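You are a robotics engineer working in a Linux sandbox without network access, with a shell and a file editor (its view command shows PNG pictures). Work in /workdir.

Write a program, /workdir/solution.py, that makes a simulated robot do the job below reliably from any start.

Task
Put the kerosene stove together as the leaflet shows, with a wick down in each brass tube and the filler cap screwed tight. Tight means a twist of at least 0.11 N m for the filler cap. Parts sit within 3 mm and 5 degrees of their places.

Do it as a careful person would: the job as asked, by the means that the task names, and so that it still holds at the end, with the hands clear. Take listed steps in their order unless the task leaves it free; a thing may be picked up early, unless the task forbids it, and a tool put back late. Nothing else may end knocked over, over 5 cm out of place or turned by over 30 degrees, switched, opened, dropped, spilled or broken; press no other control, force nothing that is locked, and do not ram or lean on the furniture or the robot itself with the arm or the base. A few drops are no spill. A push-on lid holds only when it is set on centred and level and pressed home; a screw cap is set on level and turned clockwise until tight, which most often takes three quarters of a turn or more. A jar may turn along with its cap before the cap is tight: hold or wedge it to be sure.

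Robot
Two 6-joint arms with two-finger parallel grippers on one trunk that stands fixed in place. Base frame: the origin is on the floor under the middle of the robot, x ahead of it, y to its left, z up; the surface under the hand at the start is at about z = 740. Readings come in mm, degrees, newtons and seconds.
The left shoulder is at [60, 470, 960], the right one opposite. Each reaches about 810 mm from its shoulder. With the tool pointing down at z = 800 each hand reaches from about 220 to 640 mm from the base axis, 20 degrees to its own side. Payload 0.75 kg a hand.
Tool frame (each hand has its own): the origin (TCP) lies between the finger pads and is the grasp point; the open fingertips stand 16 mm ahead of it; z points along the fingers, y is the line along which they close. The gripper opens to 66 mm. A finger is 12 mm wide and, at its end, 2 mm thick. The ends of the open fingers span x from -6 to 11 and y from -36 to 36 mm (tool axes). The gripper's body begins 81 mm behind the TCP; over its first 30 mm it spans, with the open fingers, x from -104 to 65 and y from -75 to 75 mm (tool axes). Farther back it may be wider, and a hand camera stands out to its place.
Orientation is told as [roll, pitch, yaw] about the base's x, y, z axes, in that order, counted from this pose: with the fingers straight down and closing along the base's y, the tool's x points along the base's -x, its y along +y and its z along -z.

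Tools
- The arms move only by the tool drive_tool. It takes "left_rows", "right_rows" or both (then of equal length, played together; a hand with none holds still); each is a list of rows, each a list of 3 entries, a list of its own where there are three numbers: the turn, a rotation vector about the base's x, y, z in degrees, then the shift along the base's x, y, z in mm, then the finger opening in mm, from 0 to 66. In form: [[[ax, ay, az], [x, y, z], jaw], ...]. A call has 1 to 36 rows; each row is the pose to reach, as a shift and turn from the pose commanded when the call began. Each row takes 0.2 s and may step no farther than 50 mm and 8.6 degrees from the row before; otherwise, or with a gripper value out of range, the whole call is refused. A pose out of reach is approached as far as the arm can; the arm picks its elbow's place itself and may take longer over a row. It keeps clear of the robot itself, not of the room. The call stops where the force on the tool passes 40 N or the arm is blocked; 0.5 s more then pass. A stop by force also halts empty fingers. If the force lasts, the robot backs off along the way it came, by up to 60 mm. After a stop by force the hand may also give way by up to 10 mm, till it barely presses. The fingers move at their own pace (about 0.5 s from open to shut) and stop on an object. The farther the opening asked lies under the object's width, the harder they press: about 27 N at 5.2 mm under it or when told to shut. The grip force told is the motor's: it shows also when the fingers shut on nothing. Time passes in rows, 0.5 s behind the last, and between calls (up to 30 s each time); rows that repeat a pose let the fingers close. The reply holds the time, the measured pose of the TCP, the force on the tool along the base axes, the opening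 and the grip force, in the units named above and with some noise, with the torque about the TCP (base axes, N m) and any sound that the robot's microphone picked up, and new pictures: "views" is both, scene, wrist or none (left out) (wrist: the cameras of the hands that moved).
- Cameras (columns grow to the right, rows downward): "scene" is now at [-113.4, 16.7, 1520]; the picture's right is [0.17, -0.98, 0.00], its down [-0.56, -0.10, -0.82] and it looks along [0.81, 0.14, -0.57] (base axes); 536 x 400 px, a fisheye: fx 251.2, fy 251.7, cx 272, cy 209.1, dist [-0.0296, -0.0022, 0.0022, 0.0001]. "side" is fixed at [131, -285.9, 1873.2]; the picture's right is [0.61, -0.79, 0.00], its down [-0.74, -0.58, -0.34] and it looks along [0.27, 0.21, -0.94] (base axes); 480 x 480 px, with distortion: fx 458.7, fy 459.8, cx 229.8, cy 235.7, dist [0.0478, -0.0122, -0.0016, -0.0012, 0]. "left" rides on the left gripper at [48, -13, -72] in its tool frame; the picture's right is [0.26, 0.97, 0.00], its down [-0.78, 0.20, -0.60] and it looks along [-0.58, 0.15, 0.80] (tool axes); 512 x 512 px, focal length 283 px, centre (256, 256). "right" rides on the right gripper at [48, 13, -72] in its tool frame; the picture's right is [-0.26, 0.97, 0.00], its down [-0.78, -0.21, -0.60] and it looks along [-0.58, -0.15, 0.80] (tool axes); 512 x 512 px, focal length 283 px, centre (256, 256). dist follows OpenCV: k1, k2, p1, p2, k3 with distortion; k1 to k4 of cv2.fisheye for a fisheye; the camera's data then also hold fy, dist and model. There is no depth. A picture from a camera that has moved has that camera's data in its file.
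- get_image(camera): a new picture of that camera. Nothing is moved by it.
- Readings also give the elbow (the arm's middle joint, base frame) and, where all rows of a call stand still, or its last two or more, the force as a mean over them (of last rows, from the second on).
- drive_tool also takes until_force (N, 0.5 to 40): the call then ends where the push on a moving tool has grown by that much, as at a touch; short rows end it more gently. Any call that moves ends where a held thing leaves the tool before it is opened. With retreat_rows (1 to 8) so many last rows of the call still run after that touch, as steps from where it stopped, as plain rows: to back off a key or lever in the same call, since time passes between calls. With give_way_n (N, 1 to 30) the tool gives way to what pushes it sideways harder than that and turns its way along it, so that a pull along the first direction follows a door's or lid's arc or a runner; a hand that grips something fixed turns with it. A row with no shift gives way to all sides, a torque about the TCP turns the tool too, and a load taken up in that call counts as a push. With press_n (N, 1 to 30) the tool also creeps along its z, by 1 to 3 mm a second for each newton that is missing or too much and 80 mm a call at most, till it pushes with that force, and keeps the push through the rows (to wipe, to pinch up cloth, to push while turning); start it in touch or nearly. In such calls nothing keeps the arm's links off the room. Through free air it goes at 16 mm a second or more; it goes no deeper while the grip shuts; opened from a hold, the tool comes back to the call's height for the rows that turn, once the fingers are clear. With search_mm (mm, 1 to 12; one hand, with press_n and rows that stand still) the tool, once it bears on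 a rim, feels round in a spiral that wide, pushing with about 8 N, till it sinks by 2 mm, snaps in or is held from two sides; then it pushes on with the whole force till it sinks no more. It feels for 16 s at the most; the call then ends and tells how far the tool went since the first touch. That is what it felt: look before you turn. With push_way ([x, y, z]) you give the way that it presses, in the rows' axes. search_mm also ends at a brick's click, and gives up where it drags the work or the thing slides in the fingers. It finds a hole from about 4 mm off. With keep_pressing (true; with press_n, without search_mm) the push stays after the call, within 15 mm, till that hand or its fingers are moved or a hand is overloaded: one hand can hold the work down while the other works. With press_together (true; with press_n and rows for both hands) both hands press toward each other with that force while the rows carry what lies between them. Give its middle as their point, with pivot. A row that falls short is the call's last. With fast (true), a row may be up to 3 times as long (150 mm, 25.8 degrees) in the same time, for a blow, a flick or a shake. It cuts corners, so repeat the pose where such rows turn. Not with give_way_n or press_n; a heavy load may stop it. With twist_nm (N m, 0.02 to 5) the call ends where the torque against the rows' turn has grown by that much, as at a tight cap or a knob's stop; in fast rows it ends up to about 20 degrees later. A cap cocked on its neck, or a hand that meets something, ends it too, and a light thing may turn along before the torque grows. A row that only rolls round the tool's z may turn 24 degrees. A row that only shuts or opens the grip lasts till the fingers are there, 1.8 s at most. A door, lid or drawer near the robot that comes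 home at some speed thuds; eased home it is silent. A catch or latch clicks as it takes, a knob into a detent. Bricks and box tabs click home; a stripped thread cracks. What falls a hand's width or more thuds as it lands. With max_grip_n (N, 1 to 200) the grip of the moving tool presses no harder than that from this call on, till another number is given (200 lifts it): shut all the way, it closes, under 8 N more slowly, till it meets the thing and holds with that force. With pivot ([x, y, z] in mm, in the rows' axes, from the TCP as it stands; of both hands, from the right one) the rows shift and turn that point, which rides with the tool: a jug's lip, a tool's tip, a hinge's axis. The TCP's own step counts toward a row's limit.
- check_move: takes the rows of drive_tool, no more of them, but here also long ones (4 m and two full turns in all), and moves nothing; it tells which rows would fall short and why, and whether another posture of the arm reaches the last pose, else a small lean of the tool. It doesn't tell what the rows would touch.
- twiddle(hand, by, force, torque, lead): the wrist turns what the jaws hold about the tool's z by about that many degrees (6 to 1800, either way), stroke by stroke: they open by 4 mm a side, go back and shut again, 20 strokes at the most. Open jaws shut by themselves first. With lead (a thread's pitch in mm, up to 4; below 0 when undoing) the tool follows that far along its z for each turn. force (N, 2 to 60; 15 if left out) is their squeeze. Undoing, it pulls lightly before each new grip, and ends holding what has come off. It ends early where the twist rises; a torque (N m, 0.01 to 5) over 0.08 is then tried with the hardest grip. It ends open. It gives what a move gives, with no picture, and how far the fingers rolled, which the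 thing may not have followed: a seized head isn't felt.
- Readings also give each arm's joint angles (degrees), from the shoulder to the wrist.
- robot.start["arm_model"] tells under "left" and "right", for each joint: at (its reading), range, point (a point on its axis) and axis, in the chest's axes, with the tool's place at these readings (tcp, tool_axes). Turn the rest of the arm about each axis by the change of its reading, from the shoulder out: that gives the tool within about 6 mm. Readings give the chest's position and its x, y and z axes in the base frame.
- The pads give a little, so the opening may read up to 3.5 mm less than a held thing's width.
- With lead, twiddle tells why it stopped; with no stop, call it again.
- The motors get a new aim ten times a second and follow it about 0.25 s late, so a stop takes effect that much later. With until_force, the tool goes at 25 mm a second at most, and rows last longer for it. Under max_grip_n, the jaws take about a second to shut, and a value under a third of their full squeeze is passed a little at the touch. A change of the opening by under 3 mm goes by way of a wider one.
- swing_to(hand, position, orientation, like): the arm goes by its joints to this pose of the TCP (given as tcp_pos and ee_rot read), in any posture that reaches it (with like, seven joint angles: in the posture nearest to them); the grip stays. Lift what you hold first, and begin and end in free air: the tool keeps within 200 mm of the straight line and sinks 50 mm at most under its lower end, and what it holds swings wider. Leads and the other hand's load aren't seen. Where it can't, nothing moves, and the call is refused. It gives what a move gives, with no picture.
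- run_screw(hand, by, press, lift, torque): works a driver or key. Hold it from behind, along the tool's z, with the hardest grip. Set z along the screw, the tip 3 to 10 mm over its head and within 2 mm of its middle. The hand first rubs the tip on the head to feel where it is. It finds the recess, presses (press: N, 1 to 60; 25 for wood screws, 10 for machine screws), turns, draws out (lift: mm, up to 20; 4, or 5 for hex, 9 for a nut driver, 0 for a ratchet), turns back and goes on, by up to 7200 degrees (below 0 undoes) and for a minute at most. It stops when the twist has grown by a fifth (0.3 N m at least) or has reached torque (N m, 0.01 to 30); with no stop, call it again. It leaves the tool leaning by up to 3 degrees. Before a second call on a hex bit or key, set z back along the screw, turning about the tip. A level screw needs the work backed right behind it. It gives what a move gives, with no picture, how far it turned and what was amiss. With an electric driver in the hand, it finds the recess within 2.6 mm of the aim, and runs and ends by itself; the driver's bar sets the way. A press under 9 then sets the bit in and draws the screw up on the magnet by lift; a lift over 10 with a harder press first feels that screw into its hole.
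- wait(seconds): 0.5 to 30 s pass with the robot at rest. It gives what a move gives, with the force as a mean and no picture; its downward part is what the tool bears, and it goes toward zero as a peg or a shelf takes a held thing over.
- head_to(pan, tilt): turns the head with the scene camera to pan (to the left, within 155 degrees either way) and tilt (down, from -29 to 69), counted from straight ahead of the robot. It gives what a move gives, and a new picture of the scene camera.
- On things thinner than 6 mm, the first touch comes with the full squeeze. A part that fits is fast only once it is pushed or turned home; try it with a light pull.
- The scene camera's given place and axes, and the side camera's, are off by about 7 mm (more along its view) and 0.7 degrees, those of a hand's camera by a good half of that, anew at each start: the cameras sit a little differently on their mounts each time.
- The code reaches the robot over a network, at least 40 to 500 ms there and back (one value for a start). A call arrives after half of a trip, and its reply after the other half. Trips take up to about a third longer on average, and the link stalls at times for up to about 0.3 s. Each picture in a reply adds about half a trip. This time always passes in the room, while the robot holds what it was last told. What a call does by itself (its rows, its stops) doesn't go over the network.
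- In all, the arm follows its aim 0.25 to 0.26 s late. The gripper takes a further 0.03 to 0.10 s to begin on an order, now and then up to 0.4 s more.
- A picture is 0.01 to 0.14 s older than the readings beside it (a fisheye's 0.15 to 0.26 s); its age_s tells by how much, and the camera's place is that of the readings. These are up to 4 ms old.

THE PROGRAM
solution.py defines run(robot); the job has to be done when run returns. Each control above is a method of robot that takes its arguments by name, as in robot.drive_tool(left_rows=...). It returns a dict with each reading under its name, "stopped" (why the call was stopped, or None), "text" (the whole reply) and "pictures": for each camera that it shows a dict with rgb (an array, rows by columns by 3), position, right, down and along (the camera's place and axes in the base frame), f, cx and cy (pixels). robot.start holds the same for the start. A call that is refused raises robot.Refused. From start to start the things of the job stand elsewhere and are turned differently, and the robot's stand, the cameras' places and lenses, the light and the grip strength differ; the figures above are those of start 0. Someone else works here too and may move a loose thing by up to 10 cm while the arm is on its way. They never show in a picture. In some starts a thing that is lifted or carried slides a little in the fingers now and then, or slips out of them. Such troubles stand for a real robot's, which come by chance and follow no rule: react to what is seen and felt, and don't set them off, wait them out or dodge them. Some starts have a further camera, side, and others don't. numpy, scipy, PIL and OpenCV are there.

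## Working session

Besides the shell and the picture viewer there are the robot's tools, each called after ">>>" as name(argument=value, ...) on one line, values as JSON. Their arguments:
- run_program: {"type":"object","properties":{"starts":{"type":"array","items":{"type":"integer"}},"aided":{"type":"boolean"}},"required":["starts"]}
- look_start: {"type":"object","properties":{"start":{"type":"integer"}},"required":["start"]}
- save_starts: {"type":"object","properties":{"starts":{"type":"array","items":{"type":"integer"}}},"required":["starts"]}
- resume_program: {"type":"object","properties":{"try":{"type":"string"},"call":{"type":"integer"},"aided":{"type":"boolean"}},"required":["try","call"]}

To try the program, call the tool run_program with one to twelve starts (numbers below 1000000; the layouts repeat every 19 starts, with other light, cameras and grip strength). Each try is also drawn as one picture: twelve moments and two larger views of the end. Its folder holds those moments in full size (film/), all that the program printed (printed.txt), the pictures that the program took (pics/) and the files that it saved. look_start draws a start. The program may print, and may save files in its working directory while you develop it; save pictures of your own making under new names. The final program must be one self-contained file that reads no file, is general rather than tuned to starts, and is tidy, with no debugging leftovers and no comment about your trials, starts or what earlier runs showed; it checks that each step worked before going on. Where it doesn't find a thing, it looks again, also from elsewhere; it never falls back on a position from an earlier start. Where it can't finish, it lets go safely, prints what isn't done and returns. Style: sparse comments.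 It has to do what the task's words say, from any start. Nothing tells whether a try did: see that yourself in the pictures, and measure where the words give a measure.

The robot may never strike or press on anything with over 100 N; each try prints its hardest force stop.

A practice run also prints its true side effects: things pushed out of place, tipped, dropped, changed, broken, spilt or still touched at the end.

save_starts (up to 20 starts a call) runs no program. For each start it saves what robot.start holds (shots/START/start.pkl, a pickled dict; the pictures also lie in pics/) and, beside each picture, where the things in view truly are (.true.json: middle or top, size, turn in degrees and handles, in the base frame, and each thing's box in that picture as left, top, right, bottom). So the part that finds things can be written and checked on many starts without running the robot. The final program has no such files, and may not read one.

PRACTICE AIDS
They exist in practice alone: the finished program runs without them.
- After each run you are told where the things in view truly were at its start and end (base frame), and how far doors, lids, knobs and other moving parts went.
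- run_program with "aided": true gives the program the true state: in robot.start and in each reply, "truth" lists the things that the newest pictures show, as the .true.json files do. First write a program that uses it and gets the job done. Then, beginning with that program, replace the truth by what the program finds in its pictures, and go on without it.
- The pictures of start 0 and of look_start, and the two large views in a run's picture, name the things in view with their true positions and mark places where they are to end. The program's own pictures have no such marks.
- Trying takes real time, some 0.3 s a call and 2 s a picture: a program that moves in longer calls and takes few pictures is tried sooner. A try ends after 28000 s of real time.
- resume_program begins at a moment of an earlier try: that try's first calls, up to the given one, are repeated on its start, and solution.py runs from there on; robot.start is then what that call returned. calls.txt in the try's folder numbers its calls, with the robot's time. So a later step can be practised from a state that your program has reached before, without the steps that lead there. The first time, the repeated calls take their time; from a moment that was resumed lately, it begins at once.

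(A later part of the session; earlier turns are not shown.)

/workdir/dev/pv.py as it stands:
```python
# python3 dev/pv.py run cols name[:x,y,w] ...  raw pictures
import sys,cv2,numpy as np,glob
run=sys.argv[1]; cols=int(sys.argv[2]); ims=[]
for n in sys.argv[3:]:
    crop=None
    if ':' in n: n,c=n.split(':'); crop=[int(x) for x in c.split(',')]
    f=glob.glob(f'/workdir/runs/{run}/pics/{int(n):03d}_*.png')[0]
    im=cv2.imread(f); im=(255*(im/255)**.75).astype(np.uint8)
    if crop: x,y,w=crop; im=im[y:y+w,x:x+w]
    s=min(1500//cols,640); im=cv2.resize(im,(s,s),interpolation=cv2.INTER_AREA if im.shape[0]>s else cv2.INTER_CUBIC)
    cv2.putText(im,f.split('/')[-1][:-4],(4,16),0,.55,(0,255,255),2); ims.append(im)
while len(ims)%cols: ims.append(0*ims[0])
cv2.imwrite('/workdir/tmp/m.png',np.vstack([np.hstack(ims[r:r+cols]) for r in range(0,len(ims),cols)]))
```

```bash
cd /workdir; ls runs/039_start414/pics | grep png | tr '\n' ' ' | sed 's/.png//g' | cut -c1000-2600; echo; echo; ls runs/039_start412/pics | grep png | tr '\n' ' ' | sed 's/.png//g' | cut -c900-2400; echo; ls runs/039_start416/pics | grep scene.png; cat src/b_edges.py
```

```text
434_right 435_left 438_right 443_right 445_right 448_right 452_right 455_left 456_right 458_left 459_right 468_left 469_right 472_left 475_left 477_left 480_left 484_left 487_right 488_left 493_right 494_left 500_right 501_left 504_right 507_left 509_left 515_left 520_left 523_right 524_left 528_right 529_left 533_right 534_left 537_right 540_right 542_right 544_right 548_scene 550_right 552_right 555_left 557_left 560_left 562_left 564_left 566_left 568_left 570_left 574_right 577_left 579_left 582_right 584_right 587_right 589_right 591_right 593_right 596_left 598_left 601_left 603_left 606_right 608_right 610_right 612_right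 615_right 617_right 619_right 621_right 624_left 626_left 630_right 632_right 635_left 637_left 640_right 642_right 644_right 647_right 649_right 651_right 653_right 655_right 657_right 659_right 661_right 665_left 668_right 671_right 674_right 676_right 679_left 681_left 684_left 686_left 688_left 690_left 692_left 695_right 697_right 701_left 703_left 706_right 708_right 710_right 712_right 714_right 716_right 718_right 720_right 723_right 725_right 727_right 729_right 732_left 734_left 736_left 738_left 740_left 742_left 746_scene 748_left 750_left 752_left 754_left 756_left 758_left 761_right 763_right 767_left 769_left 772_right 774_right 776_right 778_right 780_right 783_left 785_left 789_right 791_right 793_right 795_right 797_right 799_right 801_right 803_right 805_right 807_right 809_right 811_right 815_left 817_left 820_right 822_right 825_left 827_left 830_right 832_right 834_right 836_right 838_right 841_right 843_right 845_right 847_righ


ft 1117_left 112_right 132_right 150_right 166_right 186_right 203_right 221_right 235_right 241_right 249_right 255_right 260_left 262_left 266_left 270_left 274_right 275_left 280_right 281_left 289_right 290_left 294_right 297_left 299_left 304_left 310_left 313_right 314_left 317_right 318_left 326_right 327_left 330_right 334_left 336_left 340_left 344_left 347_right 349_left 351_right 352_left 357_right 358_left 361_right 364_left 366_left 370_left 379_left 381_left 383_left 386_left 391_left 395_right 396_left 399_right 400_left 404_right 405_left 408_right 411_left 413_left 416_left 422_left 425_right 426_left 430_right 431_left 436_right 437_left 440_right 443_left 445_left 449_left 456_left 459_right 460_left 462_right 463_left 471_right 472_left 475_right 479_right 481_right 486_right 492_left 493_right 495_left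 496_right 500_left 501_right 507_left 509_left 512_left 518_scene 520_left 522_left 524_left 526_left 528_left 530_left 533_left 535_left 537_left 539_left 541_left 543_left 547_right 550_left 552_left 554_left 556_left 558_left 561_left 563_left 565_left 567_left 569_left 571_left 573_left 577_right 580_left 582_left 584_left 586_left 588_left 591_left 594_left 596_left 599_right 602_left 604_left 607_right 610_right 612_right 614_right 616_right 618_right 620_right 623_left 625_left 628_left 630_left 632_left 634_left 636_left 638_left 640_left 642_left 644_left 647_left 649_left 651_left 653_left 655_left 657_left 659_left 661_left 663_left 665_left 669_l

000_scene.png
007_scene.png
593_scene.png
# ---------------------------------------------------------------- edge models

# How the inside of an edge differs from its outside, as weights on log red, green and blue.
ANY, COOL, DARK, PALE, BRASS = range(5)
CONTRAST = np.array([(0, 0, 0), (-1, 0, 1), (-0.6, -0.2, 0.2), (-0.1, 0.3, 0.7), (-0.7, 1.7, -1)], np.float32)
UNSIGNED = np.array([(0.3, 0.4, 0.2), (0.6, 0, -0.6), (-0.3, 0.6, -0.3)], np.float32)


def edges(points, tangents, kind, radius=0.0, facing=(0, 0, 0)):
    """Rows of place, tangent, facing, radius and kind. Seen from outside, the inside is on the left."""
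    rows = np.zeros((len(points), 11))
    rows[:, :3], rows[:, 3:6], rows[:, 6:9], rows[:, 9], rows[:, 10] = points, tangents, facing, radius, kind
    return rows


def ring(centre, r, z, count, kind=ANY, side=0, bead=0.0, hole=False):
    """A level circle; side 1 keeps the near part and -1 the far part."""
    out = np.array([polar(1, a) for a in (np.arange(count) + 0.5) * 360 / count])
    tangents = np.cross((0, 0, -1 if hole else 1), out)
    return edges(out * r + (centre[0], centre[1], z), tangents, kind, bead, side * out)


def wall(centre, r, low, high, count, kind=ANY):
    """Both outlines of an upright cylinder."""
    points = np.linspace((centre[0], centre[1], low), (centre[0], centre[1], high), count)
    return np.vstack([edges(points, (0, 0, way), kind, r) for way in (1, -1)])


def line(start, end, count, kind=ANY, facing=(0, 0, 0)):
    start, end = np.array(start, float), np.array(end, float)
    steps = (np.arange(count)[:, None] + 0.5) / count
    return edges(start + steps * (end - start), unit(end - start), kind, 0, facing)


def solid(centre, r, low, high, bore=0.0):
    return centre[0], centre[1], r, low, high, bore


def hidden(points, eye, solids):
    """Which points lie behind one of the upright cylinders."""
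    if not len(solids):
        return np.zeros(len(points), bool)
    x, y, r, low, high, bore = np.array(solids, float).T
    ray = eye - points
    dx, dy = points[:, :1] - x, points[:, 1:2] - y
    a = ray[:, :1] ** 2 + ray[:, 1:2] ** 2 + 1e-9
    b = dx * ray[:, :1] + dy * ray[:, 1:2]
    ends = (np.array([low + 0.4, high - 0.4])[:, None] - points[:, 2:]) / (ray[:, 2:] + 1e-9)
    enter, leave = np.maximum(ends.min(0), 0.005), np.minimum(ends.max(0), 1)
    nearest = np.clip(-b / a, enter, leave)
    closest, *farthest = (dx * dx + dy * dy + t * (2 * b + t * a) for t in (nearest, enter, leave))
    inner = np.minimum(bore + 0.4, r - 0.4)
    return ((enter < leave) & (closest < (r - 0.4) ** 2) & (np.maximum(*farthest) > inner ** 2)).any(1)


def move_solids(frame, solids):
    """Upright cylinders around the moved ones."""
    result, sine = [], norm(frame[:2, 2]) * (lean(frame) > 5)
    for x, y, r, low, high, bore in solids:
        foot, top = apply(frame, [(x, y, low), (x, y, high)])
        result.append(solid((foot + top) / 2, math.hypot(r, sine * (high - low) / 2), min(foot[2], top[2]) - sine * r,
                            max(foot[2], top[2]) + sine * r, 0 if sine else bore))
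    return result


class Shape:
    """Edges, the solids that hide edges, and the body that the hands keep clear of."""

    def __init__(self, rows, solids=(), body=None):
        self.rows, self.solids, self.body = np.vstack(rows), list(solids), list(body or solids)
        self.height = self.rows[:, 2].max()

    def rests(self):
        """How a round thing can lie on the table: upright, on its side and on its head."""
        side = shift(z=self.body[0][2]) @ pose(turn(1, 90)) @ shift(z=-self.height / 2)
        return np.eye(4), side, shift(z=self.height) @ pose(turn(1, 180))

    def carrying(self, frame, other):
        rows = other.rows.copy()
        rows[:, :9] = (rows[:, :9].reshape(-1, 3) @ frame[:3, :3].T).reshape(-1, 9)
        rows[:, :3] += frame[:3, 3]
        rows[np.isin(rows[:, 10], (COOL, DARK)), 10] = ANY
        gloom = [solid(MIDDLE, bore - 2, low, 0.6 * high)
                 for _, _, _, low, high, bore in other.solids if min(bore, high) > 20]
        return Shape([self.rows, rows], self.solids + move_solids(frame, other.solids + gloom))

    def outline(self, eye):
        """The rows with round parts moved out to their outline, and which of them face the eye."""
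        rows = self.rows.copy()
        rows[(rows[:, 5] == 0) & (rows[:, 2] > eye[2]), 3:9] *= -1  # level edges seen from below
        points, tangents, radius = rows[:, :3], rows[:, 3:6], rows[:, 9:10]
        sight = eye - points
        across = sight - tangents * (sight * tangents).sum(1, keepdims=True)
        sine = radius / (norm(across, axis=1, keepdims=True) + 1e-9)
        across = unit(across)
        points += radius * (sine * across + np.sqrt(np.maximum(1 - sine ** 2, 0)) * np.cross(tangents, across))
        shown = ((sight * rows[:, 6:9]).sum(1) >= 0) & (sine[:, 0] < 0.9)
        return rows, shown & ~hidden(points, eye, self.solids)


# ---------------------------------------------------------------- pictures

class Picture:
    def __init__(self, data):
        left, _, right = np.linalg.svd(np.array([data["right"], data["down"], data["along"]], float).T)
        self.camera = pose(left @ right, data["position"])
        self.focal = np.array([data["f"], data.get("fy", data["f"])], np.float32)
        self.centre = np.array([data["cx"], data["cy"]], np.float32) - 0.5
        self.fisheye = np.array(data["dist"], np.float32) if "fish" in str(data.get("model")) else None
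        self.log = np.log(np.asarray(data["rgb"], np.float32)[..., :3] + 10)
        self.free = np.pad(np.ones(np.subtract(self.log.shape[:2], 8), np.uint8), 4)
        self.slopes, self.claimed = {}, np.zeros((*self.free.shape, 2), np.float32)

    def project(self, points):
        flat, depth = points[..., :2], points[..., 2:]
        if self.fisheye is None:
            return np.where(depth > 5, flat / np.maximum(depth, 5), 99) * self.focal + self.centre
        off_axis = np.hypot(flat[..., :1], flat[..., 1:]) + 1e-6
        angle = np.arctan2(off_axis, depth)
        bend = 1 + sum(k * angle ** (2 * i + 2) for i, k in enumerate(self.fisheye))
        return flat / off_axis * angle * bend * self.focal + self.centre

    def trace(self, frame, rows):
        """Pixels of edge points, and the unit normals toward their inside."""
        pixels = self.project(apply(frame, rows[:, :3]))
        along = unit(self.project(apply(frame, rows[:, :3] + 0.1 * rows[:, 3:6])) - pixels)
        return pixels, np.c_[along[:, 1], -along[:, 0]]

    @staticmethod
    def sample(image, pixels):
        pixels = np.clip(pixels, -9, 9999).astype(np.float32)
        return cv2.remap(image, pixels, None, cv2.INTER_LINEAR)

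    def open_at(self, pixels):
        return self.sample(self.free, pixels[None])[0] > 0

    def strength(self, pixels, normals, kinds, blur, signed):
        """How well the picture shows each edge, for several sets of pixels at once."""
        if blur not in self.slopes:
            smooth = cv2.GaussianBlur(self.log, (0, 0), blur)
            self.slopes[blur] = [cv2.Sobel(smooth, -1, x, 1 - x, scale=math.hypot(blur, 1) / 8) for x in (1, 0)]
        dx, dy = (self.sample(slope, pixels) for slope in self.slopes[blur])
        nx, ny = normals.T.astype(np.float32)[..., None]
        across, along = dx * nx + dy * ny, dx * ny - dy * nx
        plain, stray = (np.sqrt(cv2.transform(cv2.transform(g, UNSIGNED) ** 2, np.ones((1, 3))))
                        .reshape(pixels.shape[:2]) for g in (across, along))
        if signed:
            coloured = np.einsum("mnc,nc->mn", across, CONTRAST[kinds])
            plain = np.where(kinds == ANY, plain, np.maximum(coloured, 0.15 * plain))
        return plain - 0.5 * stray


def saturate(strength):
    strength = np.maximum(strength, 0) ** 2
    return strength / (strength + 0.05 ** 2)


class Fit:
    """One guess at the pose of a shape in a camera's frame, drawn onto the picture's edges."""

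    def __init__(self, picture, shape, frame, spread, signed, screens=()):
        self.picture, self.shape, self.signed, self.screens = picture, shape, signed, screens
        self.prior, self.frame, self.spread = frame, frame, spread
        self.score, self.count, self.support = 0.0, 0, 0.0
        self.information, self.pull = np.zeros((6, 6)), np.zeros(6)

    def visible(self):
        rows, shown = self.shape.outline(inv(self.frame)[:3, 3])
        points = apply(self.frame, rows[:, :3])
        shown &= self.picture.open_at(self.picture.project(points))
        for back, solids in self.screens:
            shown &= ~hidden(apply(back, points), back[:3, 3], solids)
        return rows[shown]

    def flow(self, rows):
        """Pixel motion of each point for each of the six small moves of the shape."""
        here = self.picture.project(apply(self.frame, rows[:, :3]))
        return np.stack([self.picture.project(apply(self.frame @ to_pose(move), rows[:, :3])) - here
                         for move in 0.01 * np.eye(6)], -1) / 0.01

    def freedom(self, rows):
        """The moves of one sigma that shift the edges independently, and by how many pixels they do."""
        values, vectors = np.linalg.eigh(self.spread)
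        root = vectors * np.sqrt(np.maximum(values, 0))
        motion = np.einsum("nij,ni->nj", self.flow(rows), self.picture.trace(self.frame, rows)[1]) @ root
        _, sizes, ways = np.linalg.svd(motion / math.sqrt(len(rows) / 2), full_matrices=False)
        return ways @ root.T, sizes

    def scan(self, step, reach=2.7, keep=4, budget=6000, points=160):
        """Scores a grid of poses within the spread; returns (score, pose) of the best peaks."""
        rows = self.visible()
        if len(rows) < 8:
            return []
        rows = rows[np.linspace(0, len(rows) - 1, min(len(rows), points)).astype(int)]
        normals = self.picture.trace(self.frame, rows)[1]
        ways, sizes = self.freedom(rows)
        while np.prod(2 * np.round(reach * sizes / step) + 1) > budget:
            step *= 1.1
        ticks = [np.arange(-n, n + 1) * step / (s + 1e-9) for s, n in zip(sizes, np.round(reach * sizes / step))]
        grid = np.stack(np.meshgrid(*ticks), -1).reshape(-1, 6)
        moves = grid @ ways
        rots = (self.frame[:3, :3] @ Rotation.from_rotvec(moves[:, :3], degrees=True).as_matrix()).astype(np.float32)
        places = apply(self.frame, moves[:, 3:]).astype(np.float32)
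        points = rows[:, :3].astype(np.float32) @ rots.transpose(0, 2, 1) + places[:, None]
        pixels = self.picture.project(points)
        found = self.picture.strength(pixels, normals, rows[:, 10].astype(int), max(1, round(step / 2)), self.signed)
        free = self.picture.sample(self.picture.free, pixels)
        scores = (saturate(found) * free).sum(1) / np.maximum(free.sum(1), 0.7 * len(rows))
        peaks = []
        while len(peaks) < keep and scores.max() > 0:
            best = scores.argmax()
            peaks.append((scores[best], self.frame @ to_pose(moves[best])))
            scores[norm((grid - grid[best]) * sizes, axis=1) < 2.5 * step] = 0
        return peaks

    def refine(self, ranges=(5, 3, 3, 2, 2)):
        """Draws the edges in, allowing for a common offset, as contrast makes things look fatter or thinner."""
        stiffness = np.pad(inv(self.spread + 1e-6 * np.eye(6)), (0, 1)) + np.diag([0] * 6 + [2.0])
        for span in ranges:
            rows = self.visible()
            if len(rows) < 8:
                self.score, self.count, self.support = 0.0, 0, 0.0
                return self
            pixels, normals = self.picture.trace(self.frame, rows)
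            offsets = np.arange(-span, span + 0.1, 0.5)
            spots = pixels + offsets[:, None, None] * normals
            found = self.picture.strength(spots, normals, rows[:, 10].astype(int), 0.7 if span < 5 else 1, self.signed)
            worth = saturate(found) * (1 - (self.picture.sample(self.picture.claimed, spots) * normals).sum(2) ** 2)
            worth[1:-1] *= (found[1:-1] >= found[:-2]) & (found[1:-1] > found[2:])
            best, each = (worth * np.exp(-(offsets[:, None] / span) ** 2))[1:-1].argmax(0) + 1, np.arange(len(rows))
            before, top, after = (found[best + i, each] for i in (-1, 0, 1))
            miss = offsets[best] + 0.25 * np.clip((before - after) / (before - 2 * top + after - 1e-9), -1, 1)
            trust = worth[best, each]
            slope = np.c_[np.einsum("nij,ni->nj", self.flow(rows), normals), np.ones(len(rows))]
            away, move = np.r_[to_vector(inv(self.prior) @ self.frame), 0], np.zeros(7)
            for _ in range(3):
                weight = trust / (1 + ((miss - slope @ move) / (0.35 * span)) ** 2) ** 2
                information, pull = slope.T @ (slope * weight[:, None]), slope.T @ (weight * miss)
                move = np.linalg.solve(information + stiffness, pull - stiffness @ away)
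            share = information[:6, 6] / (information + stiffness)[6, 6]
            self.information = information[:6, :6] - np.outer(share, information[6, :6])
            self.pull = pull[:6] - share * pull[6] - self.information @ move[:6]
            self.frame = self.frame @ to_pose(move[:6])
            self.support = float((trust * np.exp(-((miss - slope @ move) / 1.2) ** 2)).sum())
            self.count, self.score = len(rows), self.support / len(rows)
        return self

    def claim(self):
        """Marks these edges in the picture, so that nothing else is fitted to them."""
        rows = self.visible()
        ends = [self.picture.project(apply(self.frame, rows[:, :3] + way * rows[:, 3:6])) for way in (-4.5, 4.5)]
        for start, end, normal in zip(*np.round(ends).astype(int), self.picture.trace(self.frame, rows)[1]):
            cv2.line(self.picture.claimed, start.tolist(), end.tolist(), normal.tolist(), 2)

    def turned(self, angle):
        other = copy.copy(self)
        other.prior = other.frame = self.frame @ spin(angle)
        other.spread = play(0.3, 0.3, 3, 1, 1, 1)
        return other

    def merit(self):
        """Edges that are found speak for a fit, and those that are missing against it."""
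        return self.support - 0.35 * self.count

    def surprise(self):
        away = to_vector(inv(self.prior) @ self.frame)
        return float(away @ np.linalg.solve(self.spread + 1e-6 * np.eye(6), away))


def best_fit(guess, reach=2.7):
    rows = guess.visible()
    blur = guess.freedom(rows)[1][2] if len(rows) >= 8 else 0
    wide = [span for span in (20, 16, 12, 8) if span < 8 * blur]
    fits = []
    for i, (_, peak) in enumerate(guess.scan(2.5, reach, 4 + len(wide))):
        for ranges in [wide] + [[]] * (len(wide) > 0 and i < 3):
            fits.append(copy.copy(guess))
            fits[-1].frame = peak
            fits[-1].refine(ranges + [5, 3])
    return max(fits, key=lambda fit: fit.score - 0.004 * fit.surprise(), default=guess).refine((3, 2, 2))
```

```bash
cd /workdir; cat src/c_shapes.py; ls dev; cat dev/trace.py
```

```text
# ---------------------------------------------------------------- the stove's parts

MIDDLE = (0, 0)
NECK = polar(91.2, 0)
POST_ANGLES = (60, 180, 300)
POSTS = [polar(91.2, a) for a in POST_ANGLES]
TUBES = [polar(33.7, 30 + 60 * i) for i in range(6)]
HOLES = [np.array([x, y, 0.0]) for x in (-36, 0, 36) for y in (-20, 20)]


def tank_shape():
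    rows = [ring(MIDDLE, 113, 50.4, 60, COOL, -1), ring(MIDDLE, 113, 50.4, 40, ANY, 1), ring(MIDDLE, 106.9, 56.3, 50),
            ring(MIDDLE, 112.2, 0, 70, COOL, 1), ring(MIDDLE, 66.4, 93.1, 50, ANY, -1),
            ring(MIDDLE, 66.4, 90, 50, ANY, 1), ring(MIDDLE, 56.3, 101.9, 40), ring(MIDDLE, 59.7, 99.9, 30, ANY, 1),
            ring(MIDDLE, 41.5, 101.9, 30), ring(MIDDLE, 44.8, 99.9, 24, ANY, 1), ring(MIDDLE, 19.9, 103, 24),
            ring(NECK, 7.7, 72.2, 14, BRASS, hole=True), ring(NECK, 10.9, 71.1, 20, BRASS, -1),
            wall(NECK, 10.9, 59, 69, 4, BRASS), ring(NECK, 10.9, 56.3, 16, BRASS, 1)]
    deck = [solid(MIDDLE, 106.9, 0, 56.3), solid(NECK, 10.9, 56, 71.1)]
    solids = [solid(MIDDLE, 110, 0, 50.4), solid(MIDDLE, 66.4, 90, 93.1), solid(MIDDLE, 56.3, 93, 101.9, 56.3),
              solid(MIDDLE, 41.5, 93, 101.9, 41.5), solid(MIDDLE, 19.9, 93, 103)]
    for tube in TUBES:
        rows += [ring(tube, 7.45, 103.8, 10), ring(tube, 5.2, 102.8, 8)]
        solids.append(solid(tube, 7.45, 56, 103.8, 5.2))
    for post in POSTS:
        rows += [wall(post, 7.24, 62, 186, 14, DARK), wall(post, 3.8, 193, 199, 3, DARK), ring(post, 7.24, 190, 8)]
        solids += [solid(post, 7.24, 56, 190), solid(post, 3.8, 190, 201)]
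    return Shape(rows, deck + solids, solids)


def cap_shape():
    return Shape([ring(MIDDLE, 13.1, 14.5, 44, BRASS, -1, 1.5), wall(MIDDLE, 14.6, 2, 13, 5, BRASS),
                  ring(MIDDLE, 14.6, 0.2, 44, BRASS, 1), ring(MIDDLE, 11, 0.3, 24, DARK)], [solid(MIDDLE, 14.4, 0, 15)])


def wick_shape():
    return Shape([wall(MIDDLE, 4.8, 3, 53, 14, PALE), ring(MIDDLE, 2.85, 54, 10, PALE, -1, 2),
                  ring(MIDDLE, 2.85, 2, 10, PALE, 1, 2)], [solid(MIDDLE, 4.7, 1.5, 54.5)])


def block_shape():
    rows, corners = [ring(hole, 6, 26, 10, DARK) for hole in HOLES], [(54, -37), (54, 37), (-54, 37), (-54, -37)]
    for start, end in zip(corners, corners[1:] + corners[:1]):
        out = (end[1] - start[1], start[0] - end[0], 0)
        rows += [line((*start, 26), (*end, 26), 9), line((*start, 0), (*end, 0), 5, ANY, out)]
    return Shape(rows, [solid(hole, 16, 0, 26.3) for hole in HOLES], [solid((x, 0), 46, 0, 26) for x in (-27, 27)])


def narrow_shape():
    return Shape([ring(MIDDLE, 27.7, 72.9, 48, COOL, -1), ring(MIDDLE, 27.7, 71.8, 40, ANY, 1),
                  wall(MIDDLE, 23.7, 4, 68, 14, COOL), ring(MIDDLE, 23.8, 0.4, 40, COOL, 1)],
                 [solid(MIDDLE, 23.7, 0, 71.2), solid(MIDDLE, 27.7, 71.2, 72.9)])


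def wide_shape():
    return Shape([ring(MIDDLE, 48.15, 76, 72, ANY, -1), ring(MIDDLE, 46.2, 76, 72, ANY, 1),
                  wall(MIDDLE, 47.6, 6, 70, 16, COOL), ring(MIDDLE, 48.3, 0.7, 72, COOL, 1),
                  ring(MIDDLE, 46.2, 0.7, 48, COOL, -1, hole=True)], [solid(MIDDLE, 46.5, 0, 75, 46.5)])


def shield_shape():
    return Shape([ring(MIDDLE, 62.7, 92, 72, ANY, -1), ring(MIDDLE, 61, 92, 72, ANY, 1),
                  ring(MIDDLE, 61, 88.2, 48, COOL, -1), ring(MIDDLE, 62.7, 88.2, 48, COOL, 1, hole=True),
                  wall(MIDDLE, 62, 6, 86, 16, COOL), ring(MIDDLE, 62.3, 4.4, 72, COOL, 1),
                  ring(MIDDLE, 61, 4.4, 48, COOL, -1, hole=True)], [solid(MIDDLE, 61.2, 0, 91, 61.2)])


def support_shape():
    rows = [ring(MIDDLE, 78.6, 4.7, 60, DARK, -1), ring(MIDDLE, 78.6, 0, 60, DARK, 1),
            ring(MIDDLE, 67.5, 4.7, 60, DARK, 1, hole=True), ring(MIDDLE, 67.5, 0, 60, DARK, -1, hole=True)]
    eyes = [solid(post, 11.3, 0, 8) for post in POSTS]
    for post in POSTS:
        rows += [ring(post, 11.3, 8.1, 18, DARK, -1), ring(post, 11.3, 0, 18, DARK, 1), ring(post, 4.55, 8.1, 8)]
    for angle in range(30, 360, 60):
        a, b, c, d = apply(spin(angle), [(42, -1.7, 22), (76.8, -1.7, 22), (76.8, 1.7, 22), (42, 1.7, 22)])
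        rows += [line(a, b, 5, DARK, polar(1, angle + 90)), line(c, d, 5, DARK, polar(1, angle - 90))]
    return Shape(rows, eyes + [solid(MIDDLE, 78.6, 0, 4.7, 67.5)], eyes + [solid(MIDDLE, 79, 0, 22)])


ba0.py
ba1.py
ba2.py
ba3.py
ba4.py
ba5.py
ba6.py
ba7.py
capped.py
collect.py
drop.py
evg.py
evs.py
explore_base.py
fing.py
fing2.py
fing3.py
fr.py
hough.py
hyst.py
ins.py
kin.py
kin0.py
lay.py
lg.sh
lib.py
mk.py
mont.py
p1.py
p2.py
p3.py
p4.py
p5.py
p6.py
pv.py
sim2.py
simplan.py
trace.py
util.py
vv.py
import time, traceback
np.set_printoptions(precision=1,suppress=True,linewidth=170)
NAMES={'stove tank':'tank','wick block':'block','filler cap':'cap','narrow pierced sleeve':'narrow','wide pierced sleeve':'wide','heat shield':'shield','pan support':'support'}
T0=time.time()
class Spy:
    def __init__(s,r): s.r=r; s.start=r.start; s.Refused=r.Refused; s.n=0; s.truth=r.start.get('truth'); s.last=r.start; s.seen={}
    def __getattr__(s,k):
        def f(**a):
            if time.time()-T0>3900: raise TimeoutError('practice limit')
            s.n+=1; o=getattr(s.r,k)(**a); s.last=o if 'left_force' in o else s.last
            if o.get('truth') and o.get('pictures'):
                s.truth=o['truth']
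                for t in s.truth:
                    if t['name']=='stove wick':
                        if t['tilt']>20 and norm(np.subtract(t['centre'],s.seen.get('w',0)))>3: s.seen['w']=t['centre']; LOG('  TRUTH wick',t['centre'],t['yaw'],t['tilt'])
                    elif t['name'] in NAMES:
                        c=np.array(t['centre']); old=s.seen.get(t['name'],(c,t['yaw'])); s.seen[t['name']]=(c,t['yaw'])
                        held=any(a.held is getattr(JOB[0],NAMES[t['name']]) for a in JOB[0].arms)
                        if norm(c-old[0])>12 and not held: LOG('  TRUTH moved',t['name'],old[0],c,old[1],t['yaw'],t['tilt'])
            if k!='get_image':
                if o.get('stopped'): LOG('  stopped:',o['stopped'][:150])
                for l in o['text'].split('\n'):
                    if any(w in l.lower() for w in('sound','reach','short','click','thud','crack','heard')): LOG('  text:',l[:200])
            return o
        return f
_log=open('log.txt','w'); SPY=[None]; JOB=[None]
def LOG(*a): print('[%d]'%SPY[0].n,*a,file=_log,flush=True)
def TRUTH(th):
    c=[t for t in SPY[0].truth or [] if t['name']=='stove wick' and th.name=='wick' or getattr(JOB[0],NAMES.get(t['name'],'x'),0) is th]
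    if not c: return ''
    t=min(c,key=lambda t:norm(np.subtract(t['centre'],th.place)[:2])); return 'true %s y%s t%s z%s'%(t['centre'],t['yaw'],t['tilt'],t['foot_top_z'])
_match=World.accept; QUIET=[0]
def match(self,v,thing,f,*a,**k):
    r=_match(self,v,thing,f,*a,**k)
    if QUIET[0]: return r
    LOG('  see %s %s %.2f/%.0f n%d'%(thing.name,'ok' if r else 'NO',f.score,f.surprise(),f.count),to_vector(inv(f.prior)@f.frame))
    _overlay(v,f,(0,255,0) if r else(0,0,255))
    return r
World.accept=match
def RD(a,k): return np.array(SPY[0].last[a.name+'_'+k])
def ST(a): return 'op %.1f grip %.0f F%s T%s'%(a.opening,RD(a,'grip_force'),RD(a,'force'),(100*RD(a,'torque')).round())
def _d(x):
    if isinstance(x,(Thing,Arm)): return x.name
    if isinstance(x,Choice): return '<%.2f %s t%.0f a%d>'%(x.cost,x.arm.name,180-lean(x.grip),x.angle) if x.arm else '<none>'
    if isinstance(x,np.ndarray): return str(x[:3,3] if x.shape==(4,4) else x) if x.size<17 else '..'
    if isinstance(x,(list,tuple)): return '['+' '.join(_d(y) for y in x)+']' if len(x)<4 else '[..]'
    return '%.1f'%x if isinstance(x,float) else str(x) if isinstance(x,(int,bool,str,type(None))) else '.'
def _wrap(cls,name,after=None,before=True):
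    g=getattr(cls,name)
    def f(self,*a,**k):
        if before: LOG(name.upper(),*[_d(x) for x in a])
        try: r=g(self,*a,**k)
        except Trouble as e:
            if not hasattr(e,'told'): e.told=1; LOG('TROUBLE in',name,e)
            raise
        if after: LOG('  =',name,after(self,r,*a))
        return r
    setattr(cls,name,f)
for _n in('take','set_in','set_aside','tow','screw','recover','find','calibrate','survey','set_right','withdraw'): _wrap(Job,_n)
_wrap(Job,'make_out',lambda W,r,th,p:'%s at %s -> %s lean %.0f axis %s %s'%(r,p,th.middle(th.pose()),lean(th.pose()),th.pose()[:3,2],TRUTH(th)),False)
_wrap(Job,'weigh',lambda W,r,th,tr:' '.join('%.2f/n%d'%(f.score,f.count) for f in r),False)
_wrap(Job,'recognize',lambda W,r,v,th,f:'%s %s y%.0f %s'%(r,th.place,bearing(th.pose()[:3,0]),TRUTH(th)),False)
_wrap(Job,'calibrate_mount',lambda W,r,v:'%s %s'%(r,W.belief.x[v[0].arm.mount]),False)
_wrap(Job,'gauge',lambda W,r,a,*_:'op %.1f F%s pad %s tilt %.1f lean %.1f %s %s'%(a.opening,RD(a,'force'),apply(inv(a.held.local()),PAD),180-lean(inv(a.held.local())),lean(a.held.pose()),a.held.place,TRUTH(a.held)),False)
_wrap(Job,'watch',lambda W,r,a,g:'%s t%.0f y%.0f'%(W.other(a).tool()[:3,3]-g[:3,3],180-lean(W.other(a).tool()),bearing(-W.other(a).tool()[:3,0])-bearing(-g[:3,0])),False)
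_wrap(Job,'check_seat',lambda W,r,th,*_:TRUTH(th),False)
def _overlay(v,f,col):
    if getattr(v,'im',None) is None: v.im=(255*(np.clip(np.exp(v.picture.log)-10,0,255)[:,:,::-1]/255)**.75).astype(np.uint8); v.im=cv2.resize(v.im,None,fx=1.5,fy=1.5,interpolation=cv2.INTER_CUBIC)
    rows=f.visible()
    if len(rows):
        for u in f.picture.trace(f.frame,rows)[0]: cv2.circle(v.im,tuple(int(x) for x in((u+.5)*1.5-.5)*16),12,col,-1,cv2.LINE_AA,4)
    cv2.putText(v.im,str(v.n),(5,20),0,.7,(0,255,255),2); cv2.imwrite('v%04d.jpg'%v.n,v.im,[1,80])
_weigh=Job.weigh
def weigh(W,th,trials):
    QUIET[0]=1
    try: fits=_weigh(W,th,trials)
    finally: QUIET[0]=0
    for f in fits:
        for v in trials[0][2]:
            if v.picture is f.picture: _overlay(v,f,(255,255,0))
    return fits
Job.weigh=weigh
_vi=View.__init__
def vinit(v,*a,**k): _vi(v,*a,**k); v.n=SPY[0].n
View.__init__=vinit
_sj=Arm.set_jaw
def set_jaw(a,o,**k): _sj(a,o,**k); LOG('  jaw',o,ST(a))
Arm.set_jaw=set_jaw
def run(robot):
    robot=SPY[0]=Spy(robot); W=JOB[0]=Job(robot); t=time.process_time()
    try: W.work()
    except Exception: LOG(traceback.format_exc()); print(traceback.format_exc()[-600:])
    LOG('END cpu %.0f turned %.0f'%(time.process_time()-t,W.turned),robot.last.get('clock'))
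import pickle
_snaps=open('snaps.pkl','wb'); _view=World.view
def view(W,arm):
    v=_view(W,arm); o=W.arms+W.things
    pickle.dump(dict(n=SPY[0].n,arm=arm.name,x=W.belief.x.copy(),cov=W.belief.cov.astype(np.float64),truth=SPY[0].truth,arms=[(a.q,a.opening,o.index(a.held) if a.held else None) for a in W.arms],
        seated=[(o.index(t),m) for t,m in W.seated.items()],corner=W.corner,extra=[(t.handled,t.heading) for t in W.things],bands=[(a.band,a.band_cov,a.aim,a.jaw,a.shoulder) for a in W.arms],bounds=(W.bounds,W.edge,W.turned,W.tight),
        things=[(o.index(t.carrier) if t.carrier else None,t.offset,t.known) for t in W.things]),_snaps); _snaps.flush(); return v
World.view=view
```

```bash
cd /workdir; python3 dev/pv.py 039_start414 3 533 537 540 542 544 548; cp tmp/m.png tmp/m1.png;  python3 dev/pv.py 039_start412 3 501 507 509 512 518 520; cp tmp/m.png tmp/m2.png; cat runs/039_start414/pics/537_right.json | head -c 900; echo; grep -n "head_to" runs/039_start414/calls.txt runs/039_start412/calls.txt runs/039_start416/calls.txt
```

```text
{"position": [191.9, -192.6, 1052.8], "right": [-0.3232, 0.9426, 0.0831], "down": [0.3418, 0.0345, 0.9392], "along": [0.8824, 0.3319, -0.3333], "f": 283.4, "cx": 256.0, "cy": 256.0, "age_s": 0.031}
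runs/039_start414/calls.txt:5:5 14.8 s head_to
runs/039_start414/calls.txt:494:494 1142.5 s head_to
runs/039_start414/calls.txt:680:680 2245.8 s head_to
runs/039_start412/calls.txt:5:5 14.9 s head_to
runs/039_start412/calls.txt:48:48 170.9 s head_to
runs/039_start412/calls.txt:467:467 1122.9 s head_to
runs/039_start412/calls.txt:682:682 2201.6 s head_to
runs/039_start412/calls.txt:747:747 2524.2 s head_to
runs/039_start412/calls.txt:824:824 2906.4 s head_to
runs/039_start416/calls.txt:5:5 16.1 s head_to
runs/039_start416/calls.txt:538:538 1177.3 s head_to
```

View /workdir/tmp/m1.png

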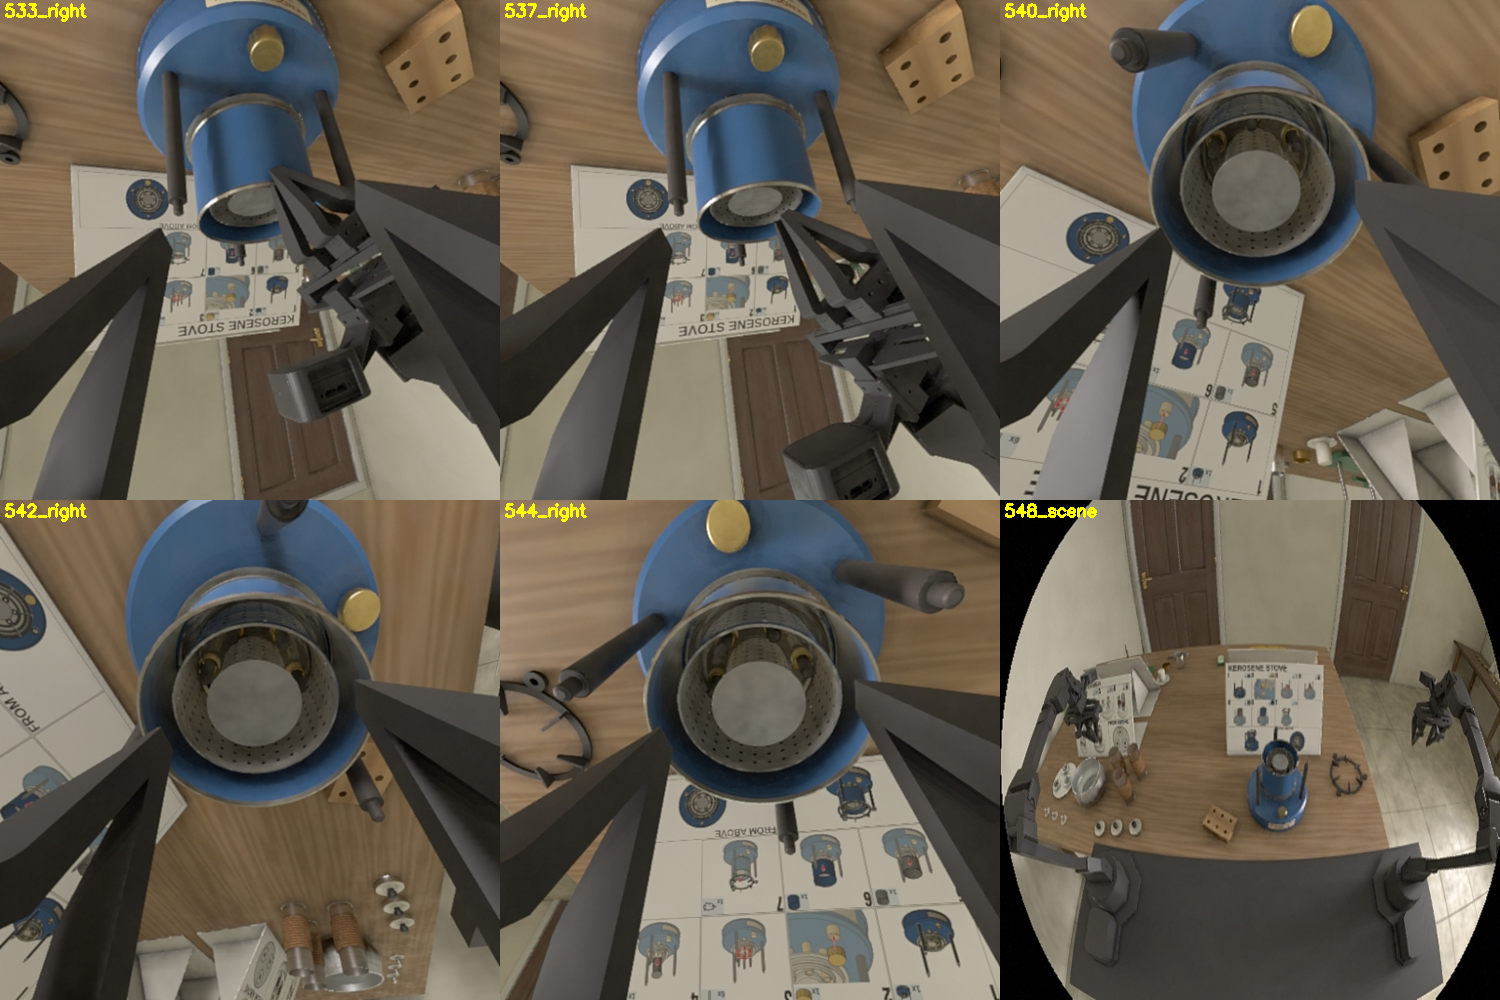

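View /workdir/tmp/m2.png

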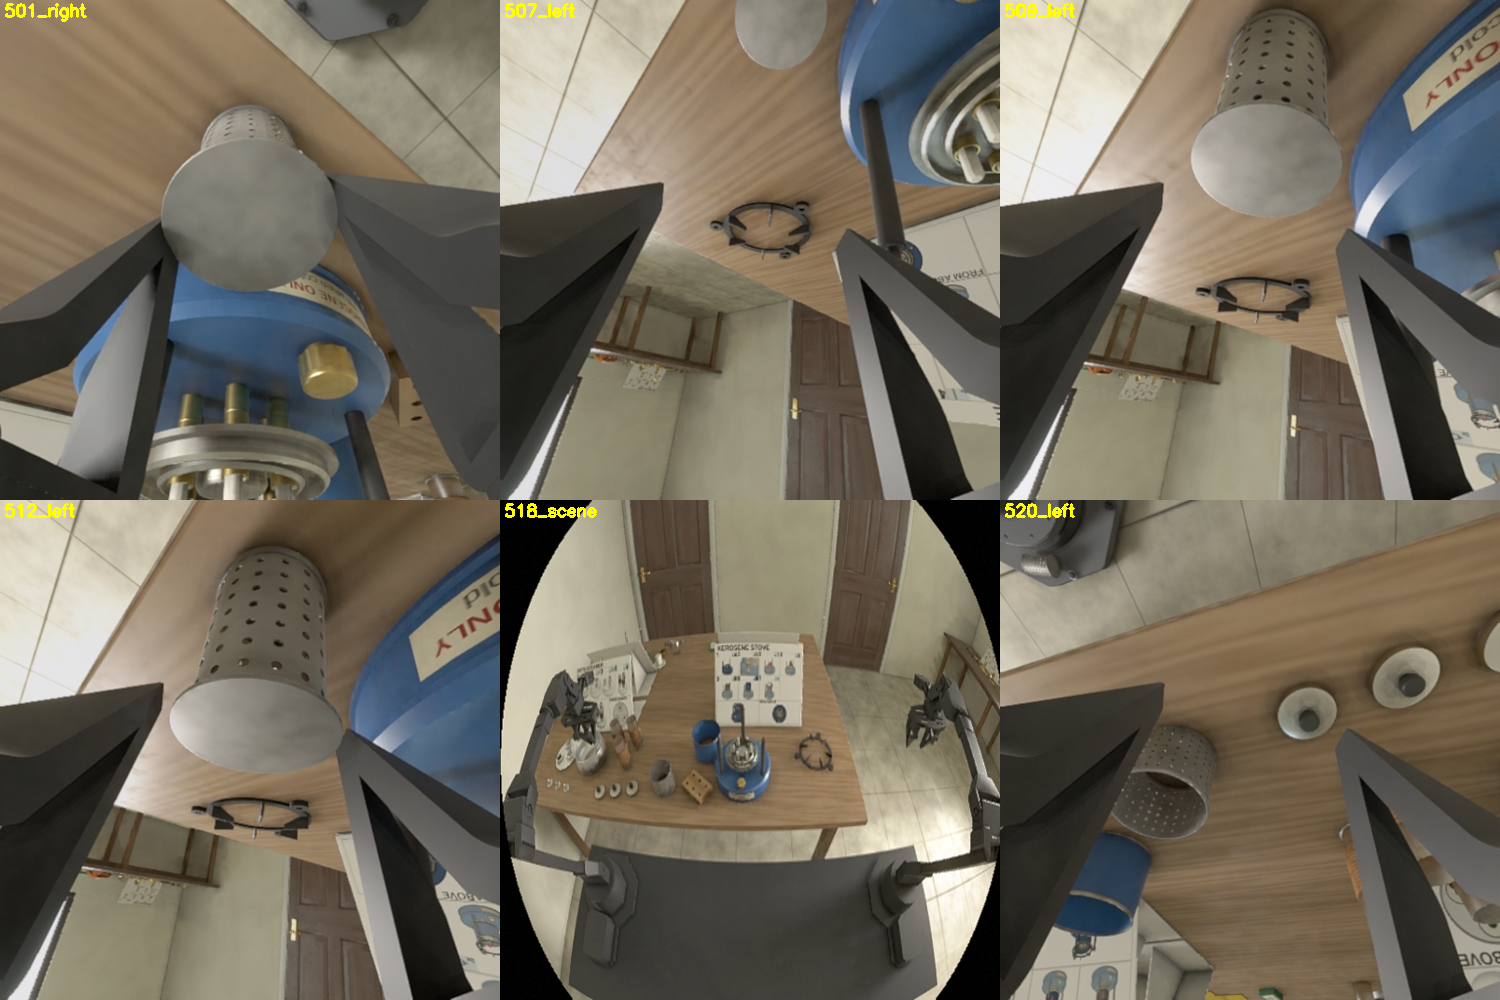

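>>> save_starts(starts=[414,416])

```text
shots/414: start.pkl, pics/000_scene.true.json, pics/000_right.true.json, pics/000_left.true.json, pics/000_side.true.json
shots/416: start.pkl, pics/000_scene.true.json, pics/000_right.true.json, pics/000_left.true.json, pics/000_side.true.json
```

```bash
cd /workdir; sed -n 20,200p dev/lib.py; ls tmp/*.py | tr '\n' ' '; for d in runs/03[4-7]*; do ls $d | tr '\n' ' '; echo; done | sort | uniq -c | cut -c1-200 | head
```

```text
    while len(ims)%cols: ims.append(np.zeros_like(ims[0]))
    cv2.imwrite(out,np.vstack([np.hstack(ims[r:r+cols]) for r in range(0,len(ims),cols)]))
NAMES={'stove tank':'tank','wick block':'block','filler cap':'cap','narrow pierced sleeve':'narrow','wide pierced sleeve':'wide','heat shield':'shield','pan support':'support'}
def truepose(t):
    k=NAMES[t['name']]; c=np.array(t['centre'],float); T=shift(c[0],c[1],740)
    if k=='tank': return T@spin(t['yaw']-90)
    if k=='support': return T@spin(t['yaw']-90)@shift(12.5*SUPS,0,0)
    return T@spin(t['yaw'])
SUPS=1
class FakeRobot:
    def __init__(s,n): s.start=pickle.load(open(f'/workdir/shots/{n%38}/start.pkl','rb'))
import re
OFF={'036_start314':65}
def picfiles(run):
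    run='/workdir/runs/'+run
    pics=sorted(f for f in glob.glob(run+'/pics/*.png') if not f.split('/')[-1].startswith('000'))
    num=[int(l.split()[0]) for l in open(run+'/calls.txt') if 'get_image' in l or 'head_to' in l]
    off=OFF.get(run.split('/')[-1],0); num=[n-off for n in num if n>off]
    return dict(zip(num,pics))
def snaps(run):
    out={}
    with open('/workdir/runs/'+run+'/snaps.pkl','rb') as f:
        while True:
            try: d=pickle.load(f); out[d['n']]=d
            except Exception: return out
def restore(run,d,W=None):
    W=W or Job(FakeRobot(int(run.split('start')[1])%19)); o=W.arms+W.things
    k=len(d['x']); W.belief.x[:k]=d['x']; W.belief.cov[:k,:k]=d['cov']
    for a,(q,op,h) in zip(W.arms,d['arms']): a.q,a.opening,a.held=q,op,None if h is None else o[h]
    for t,(c,off,kn) in zip(W.things,d['things']): t.carrier,t.offset,t.known=None if c is None else o[c],off,kn
    W.robot.get_image=lambda camera:dict(pictures={camera:loadraw(picfiles(run)[d['n']])})
    return W,W.view(W.arms[d['arm']=='left'])
tmp/capv.py tmp/e1.py tmp/e2.py tmp/e3.py tmp/e4.py tmp/ed.py tmp/exp.py tmp/face.py tmp/face2.py tmp/face3.py tmp/face4.py tmp/final_035.py tmp/final_038.py tmp/g1.py tmp/mkexp.py tmp/mkexp2.py tmp/n1.py tmp/n2.py tmp/n3.py tmp/n4.py tmp/n5.py tmp/n6.py tmp/n7.py tmp/r310.py tmp/r310b.py tmp/r4.py tmp/reach.py tmp/recs.py tmp/simlie.py tmp/slides.py tmp/sw.py tmp/t1.py tmp/t10.py tmp/t11.py tmp/t12.py tmp/t13.py tmp/t14.py tmp/t15.py tmp/t2.py tmp/t3.py tmp/t4.py tmp/t5.py tmp/t6.py tmp/t7.py tmp/t8.py tmp/t9.py       1 calls.txt film film.png log.txt pics printed.txt snaps.pkl solution.py v0005.jpg v0008.jpg v0010.jpg v0013.jpg v0016.jpg v0019.jpg v0022.jpg v0024.jpg v0027.jpg v0029.jpg v0031.jpg v0033.jpg v
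      1 calls.txt film.png log.txt printed.txt snaps.pkl solution.py v0005.jpg v0008.jpg v0010.jpg v0013.jpg v0016.jpg v0019.jpg v0022.jpg v0024.jpg v0027.jpg v0029.jpg v0031.jpg v0033.jpg v0036.jpg v
      1 calls.txt film.png log.txt printed.txt snaps.pkl solution.py v0007.jpg v0009.jpg v0011.jpg v0014.jpg v0017.jpg v0020.jpg v0023.jpg v0026.jpg v0028.jpg v0030.jpg v0032.jpg v0035.jpg v0037.jpg v
      1 calls.txt film.png log.txt printed.txt snaps.pkl solution.py v0007.jpg v0009.jpg v0011.jpg v0014.jpg v0017.jpg v0020.jpg v0023.jpg v0026.jpg v0028.jpg v0030.jpg v0032.jpg v0035.jpg v0037.jpg v
      1 calls.txt film.png log.txt printed.txt snaps.pkl solution.py v0007.jpg v0010.jpg v0012.jpg v0015.jpg v0018.jpg v0020.jpg v0022.jpg v0025.jpg v0027.jpg v0029.jpg v0031.jpg v0034.jpg v0036.jpg v
      1 calls.txt film.png log.txt printed.txt snaps.pkl solution.py v0007.jpg v0010.jpg v0012.jpg v0015.jpg v0018.jpg v0020.jpg v0023.jpg v0025.jpg v0027.jpg v0029.jpg v0031.jpg v0034.jpg v0036.jpg v
      1 calls.txt film.png log.txt printed.txt snaps.pkl solution.py v0007.jpg v0010.jpg v0012.jpg v0015.jpg v0018.jpg v0021.jpg v0023.jpg v0025.jpg v0027.jpg v0029.jpg v0031.jpg v0034.jpg v0036.jpg v
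      1 calls.txt film.png log.txt printed.txt snaps.pkl solution.py v0007.jpg v0010.jpg v0012.jpg v0015.jpg v0018.jpg v0021.jpg v0023.jpg v0025.jpg v0027.jpg v0029.jpg v0031.jpg v0034.jpg v0036.jpg v
      1 calls.txt film.png log.txt printed.txt snaps.pkl solution.py v0007.jpg v0010.jpg v0012.jpg v0015.jpg v0018.jpg v0021.jpg v0023.jpg v0025.jpg v0027.jpg v0029.jpg v0031.jpg v0034.jpg v0036.jpg v
      1 calls.txt film.png log.txt printed.txt snaps.pkl solution.py v0007.jpg v0010.jpg v0012.jpg v0015.jpg v0018.jpg v0021.jpg v0024.jpg v0027.jpg v0029.jpg v0031.jpg v0033.jpg v0036.jpg v0038.jpg v
```

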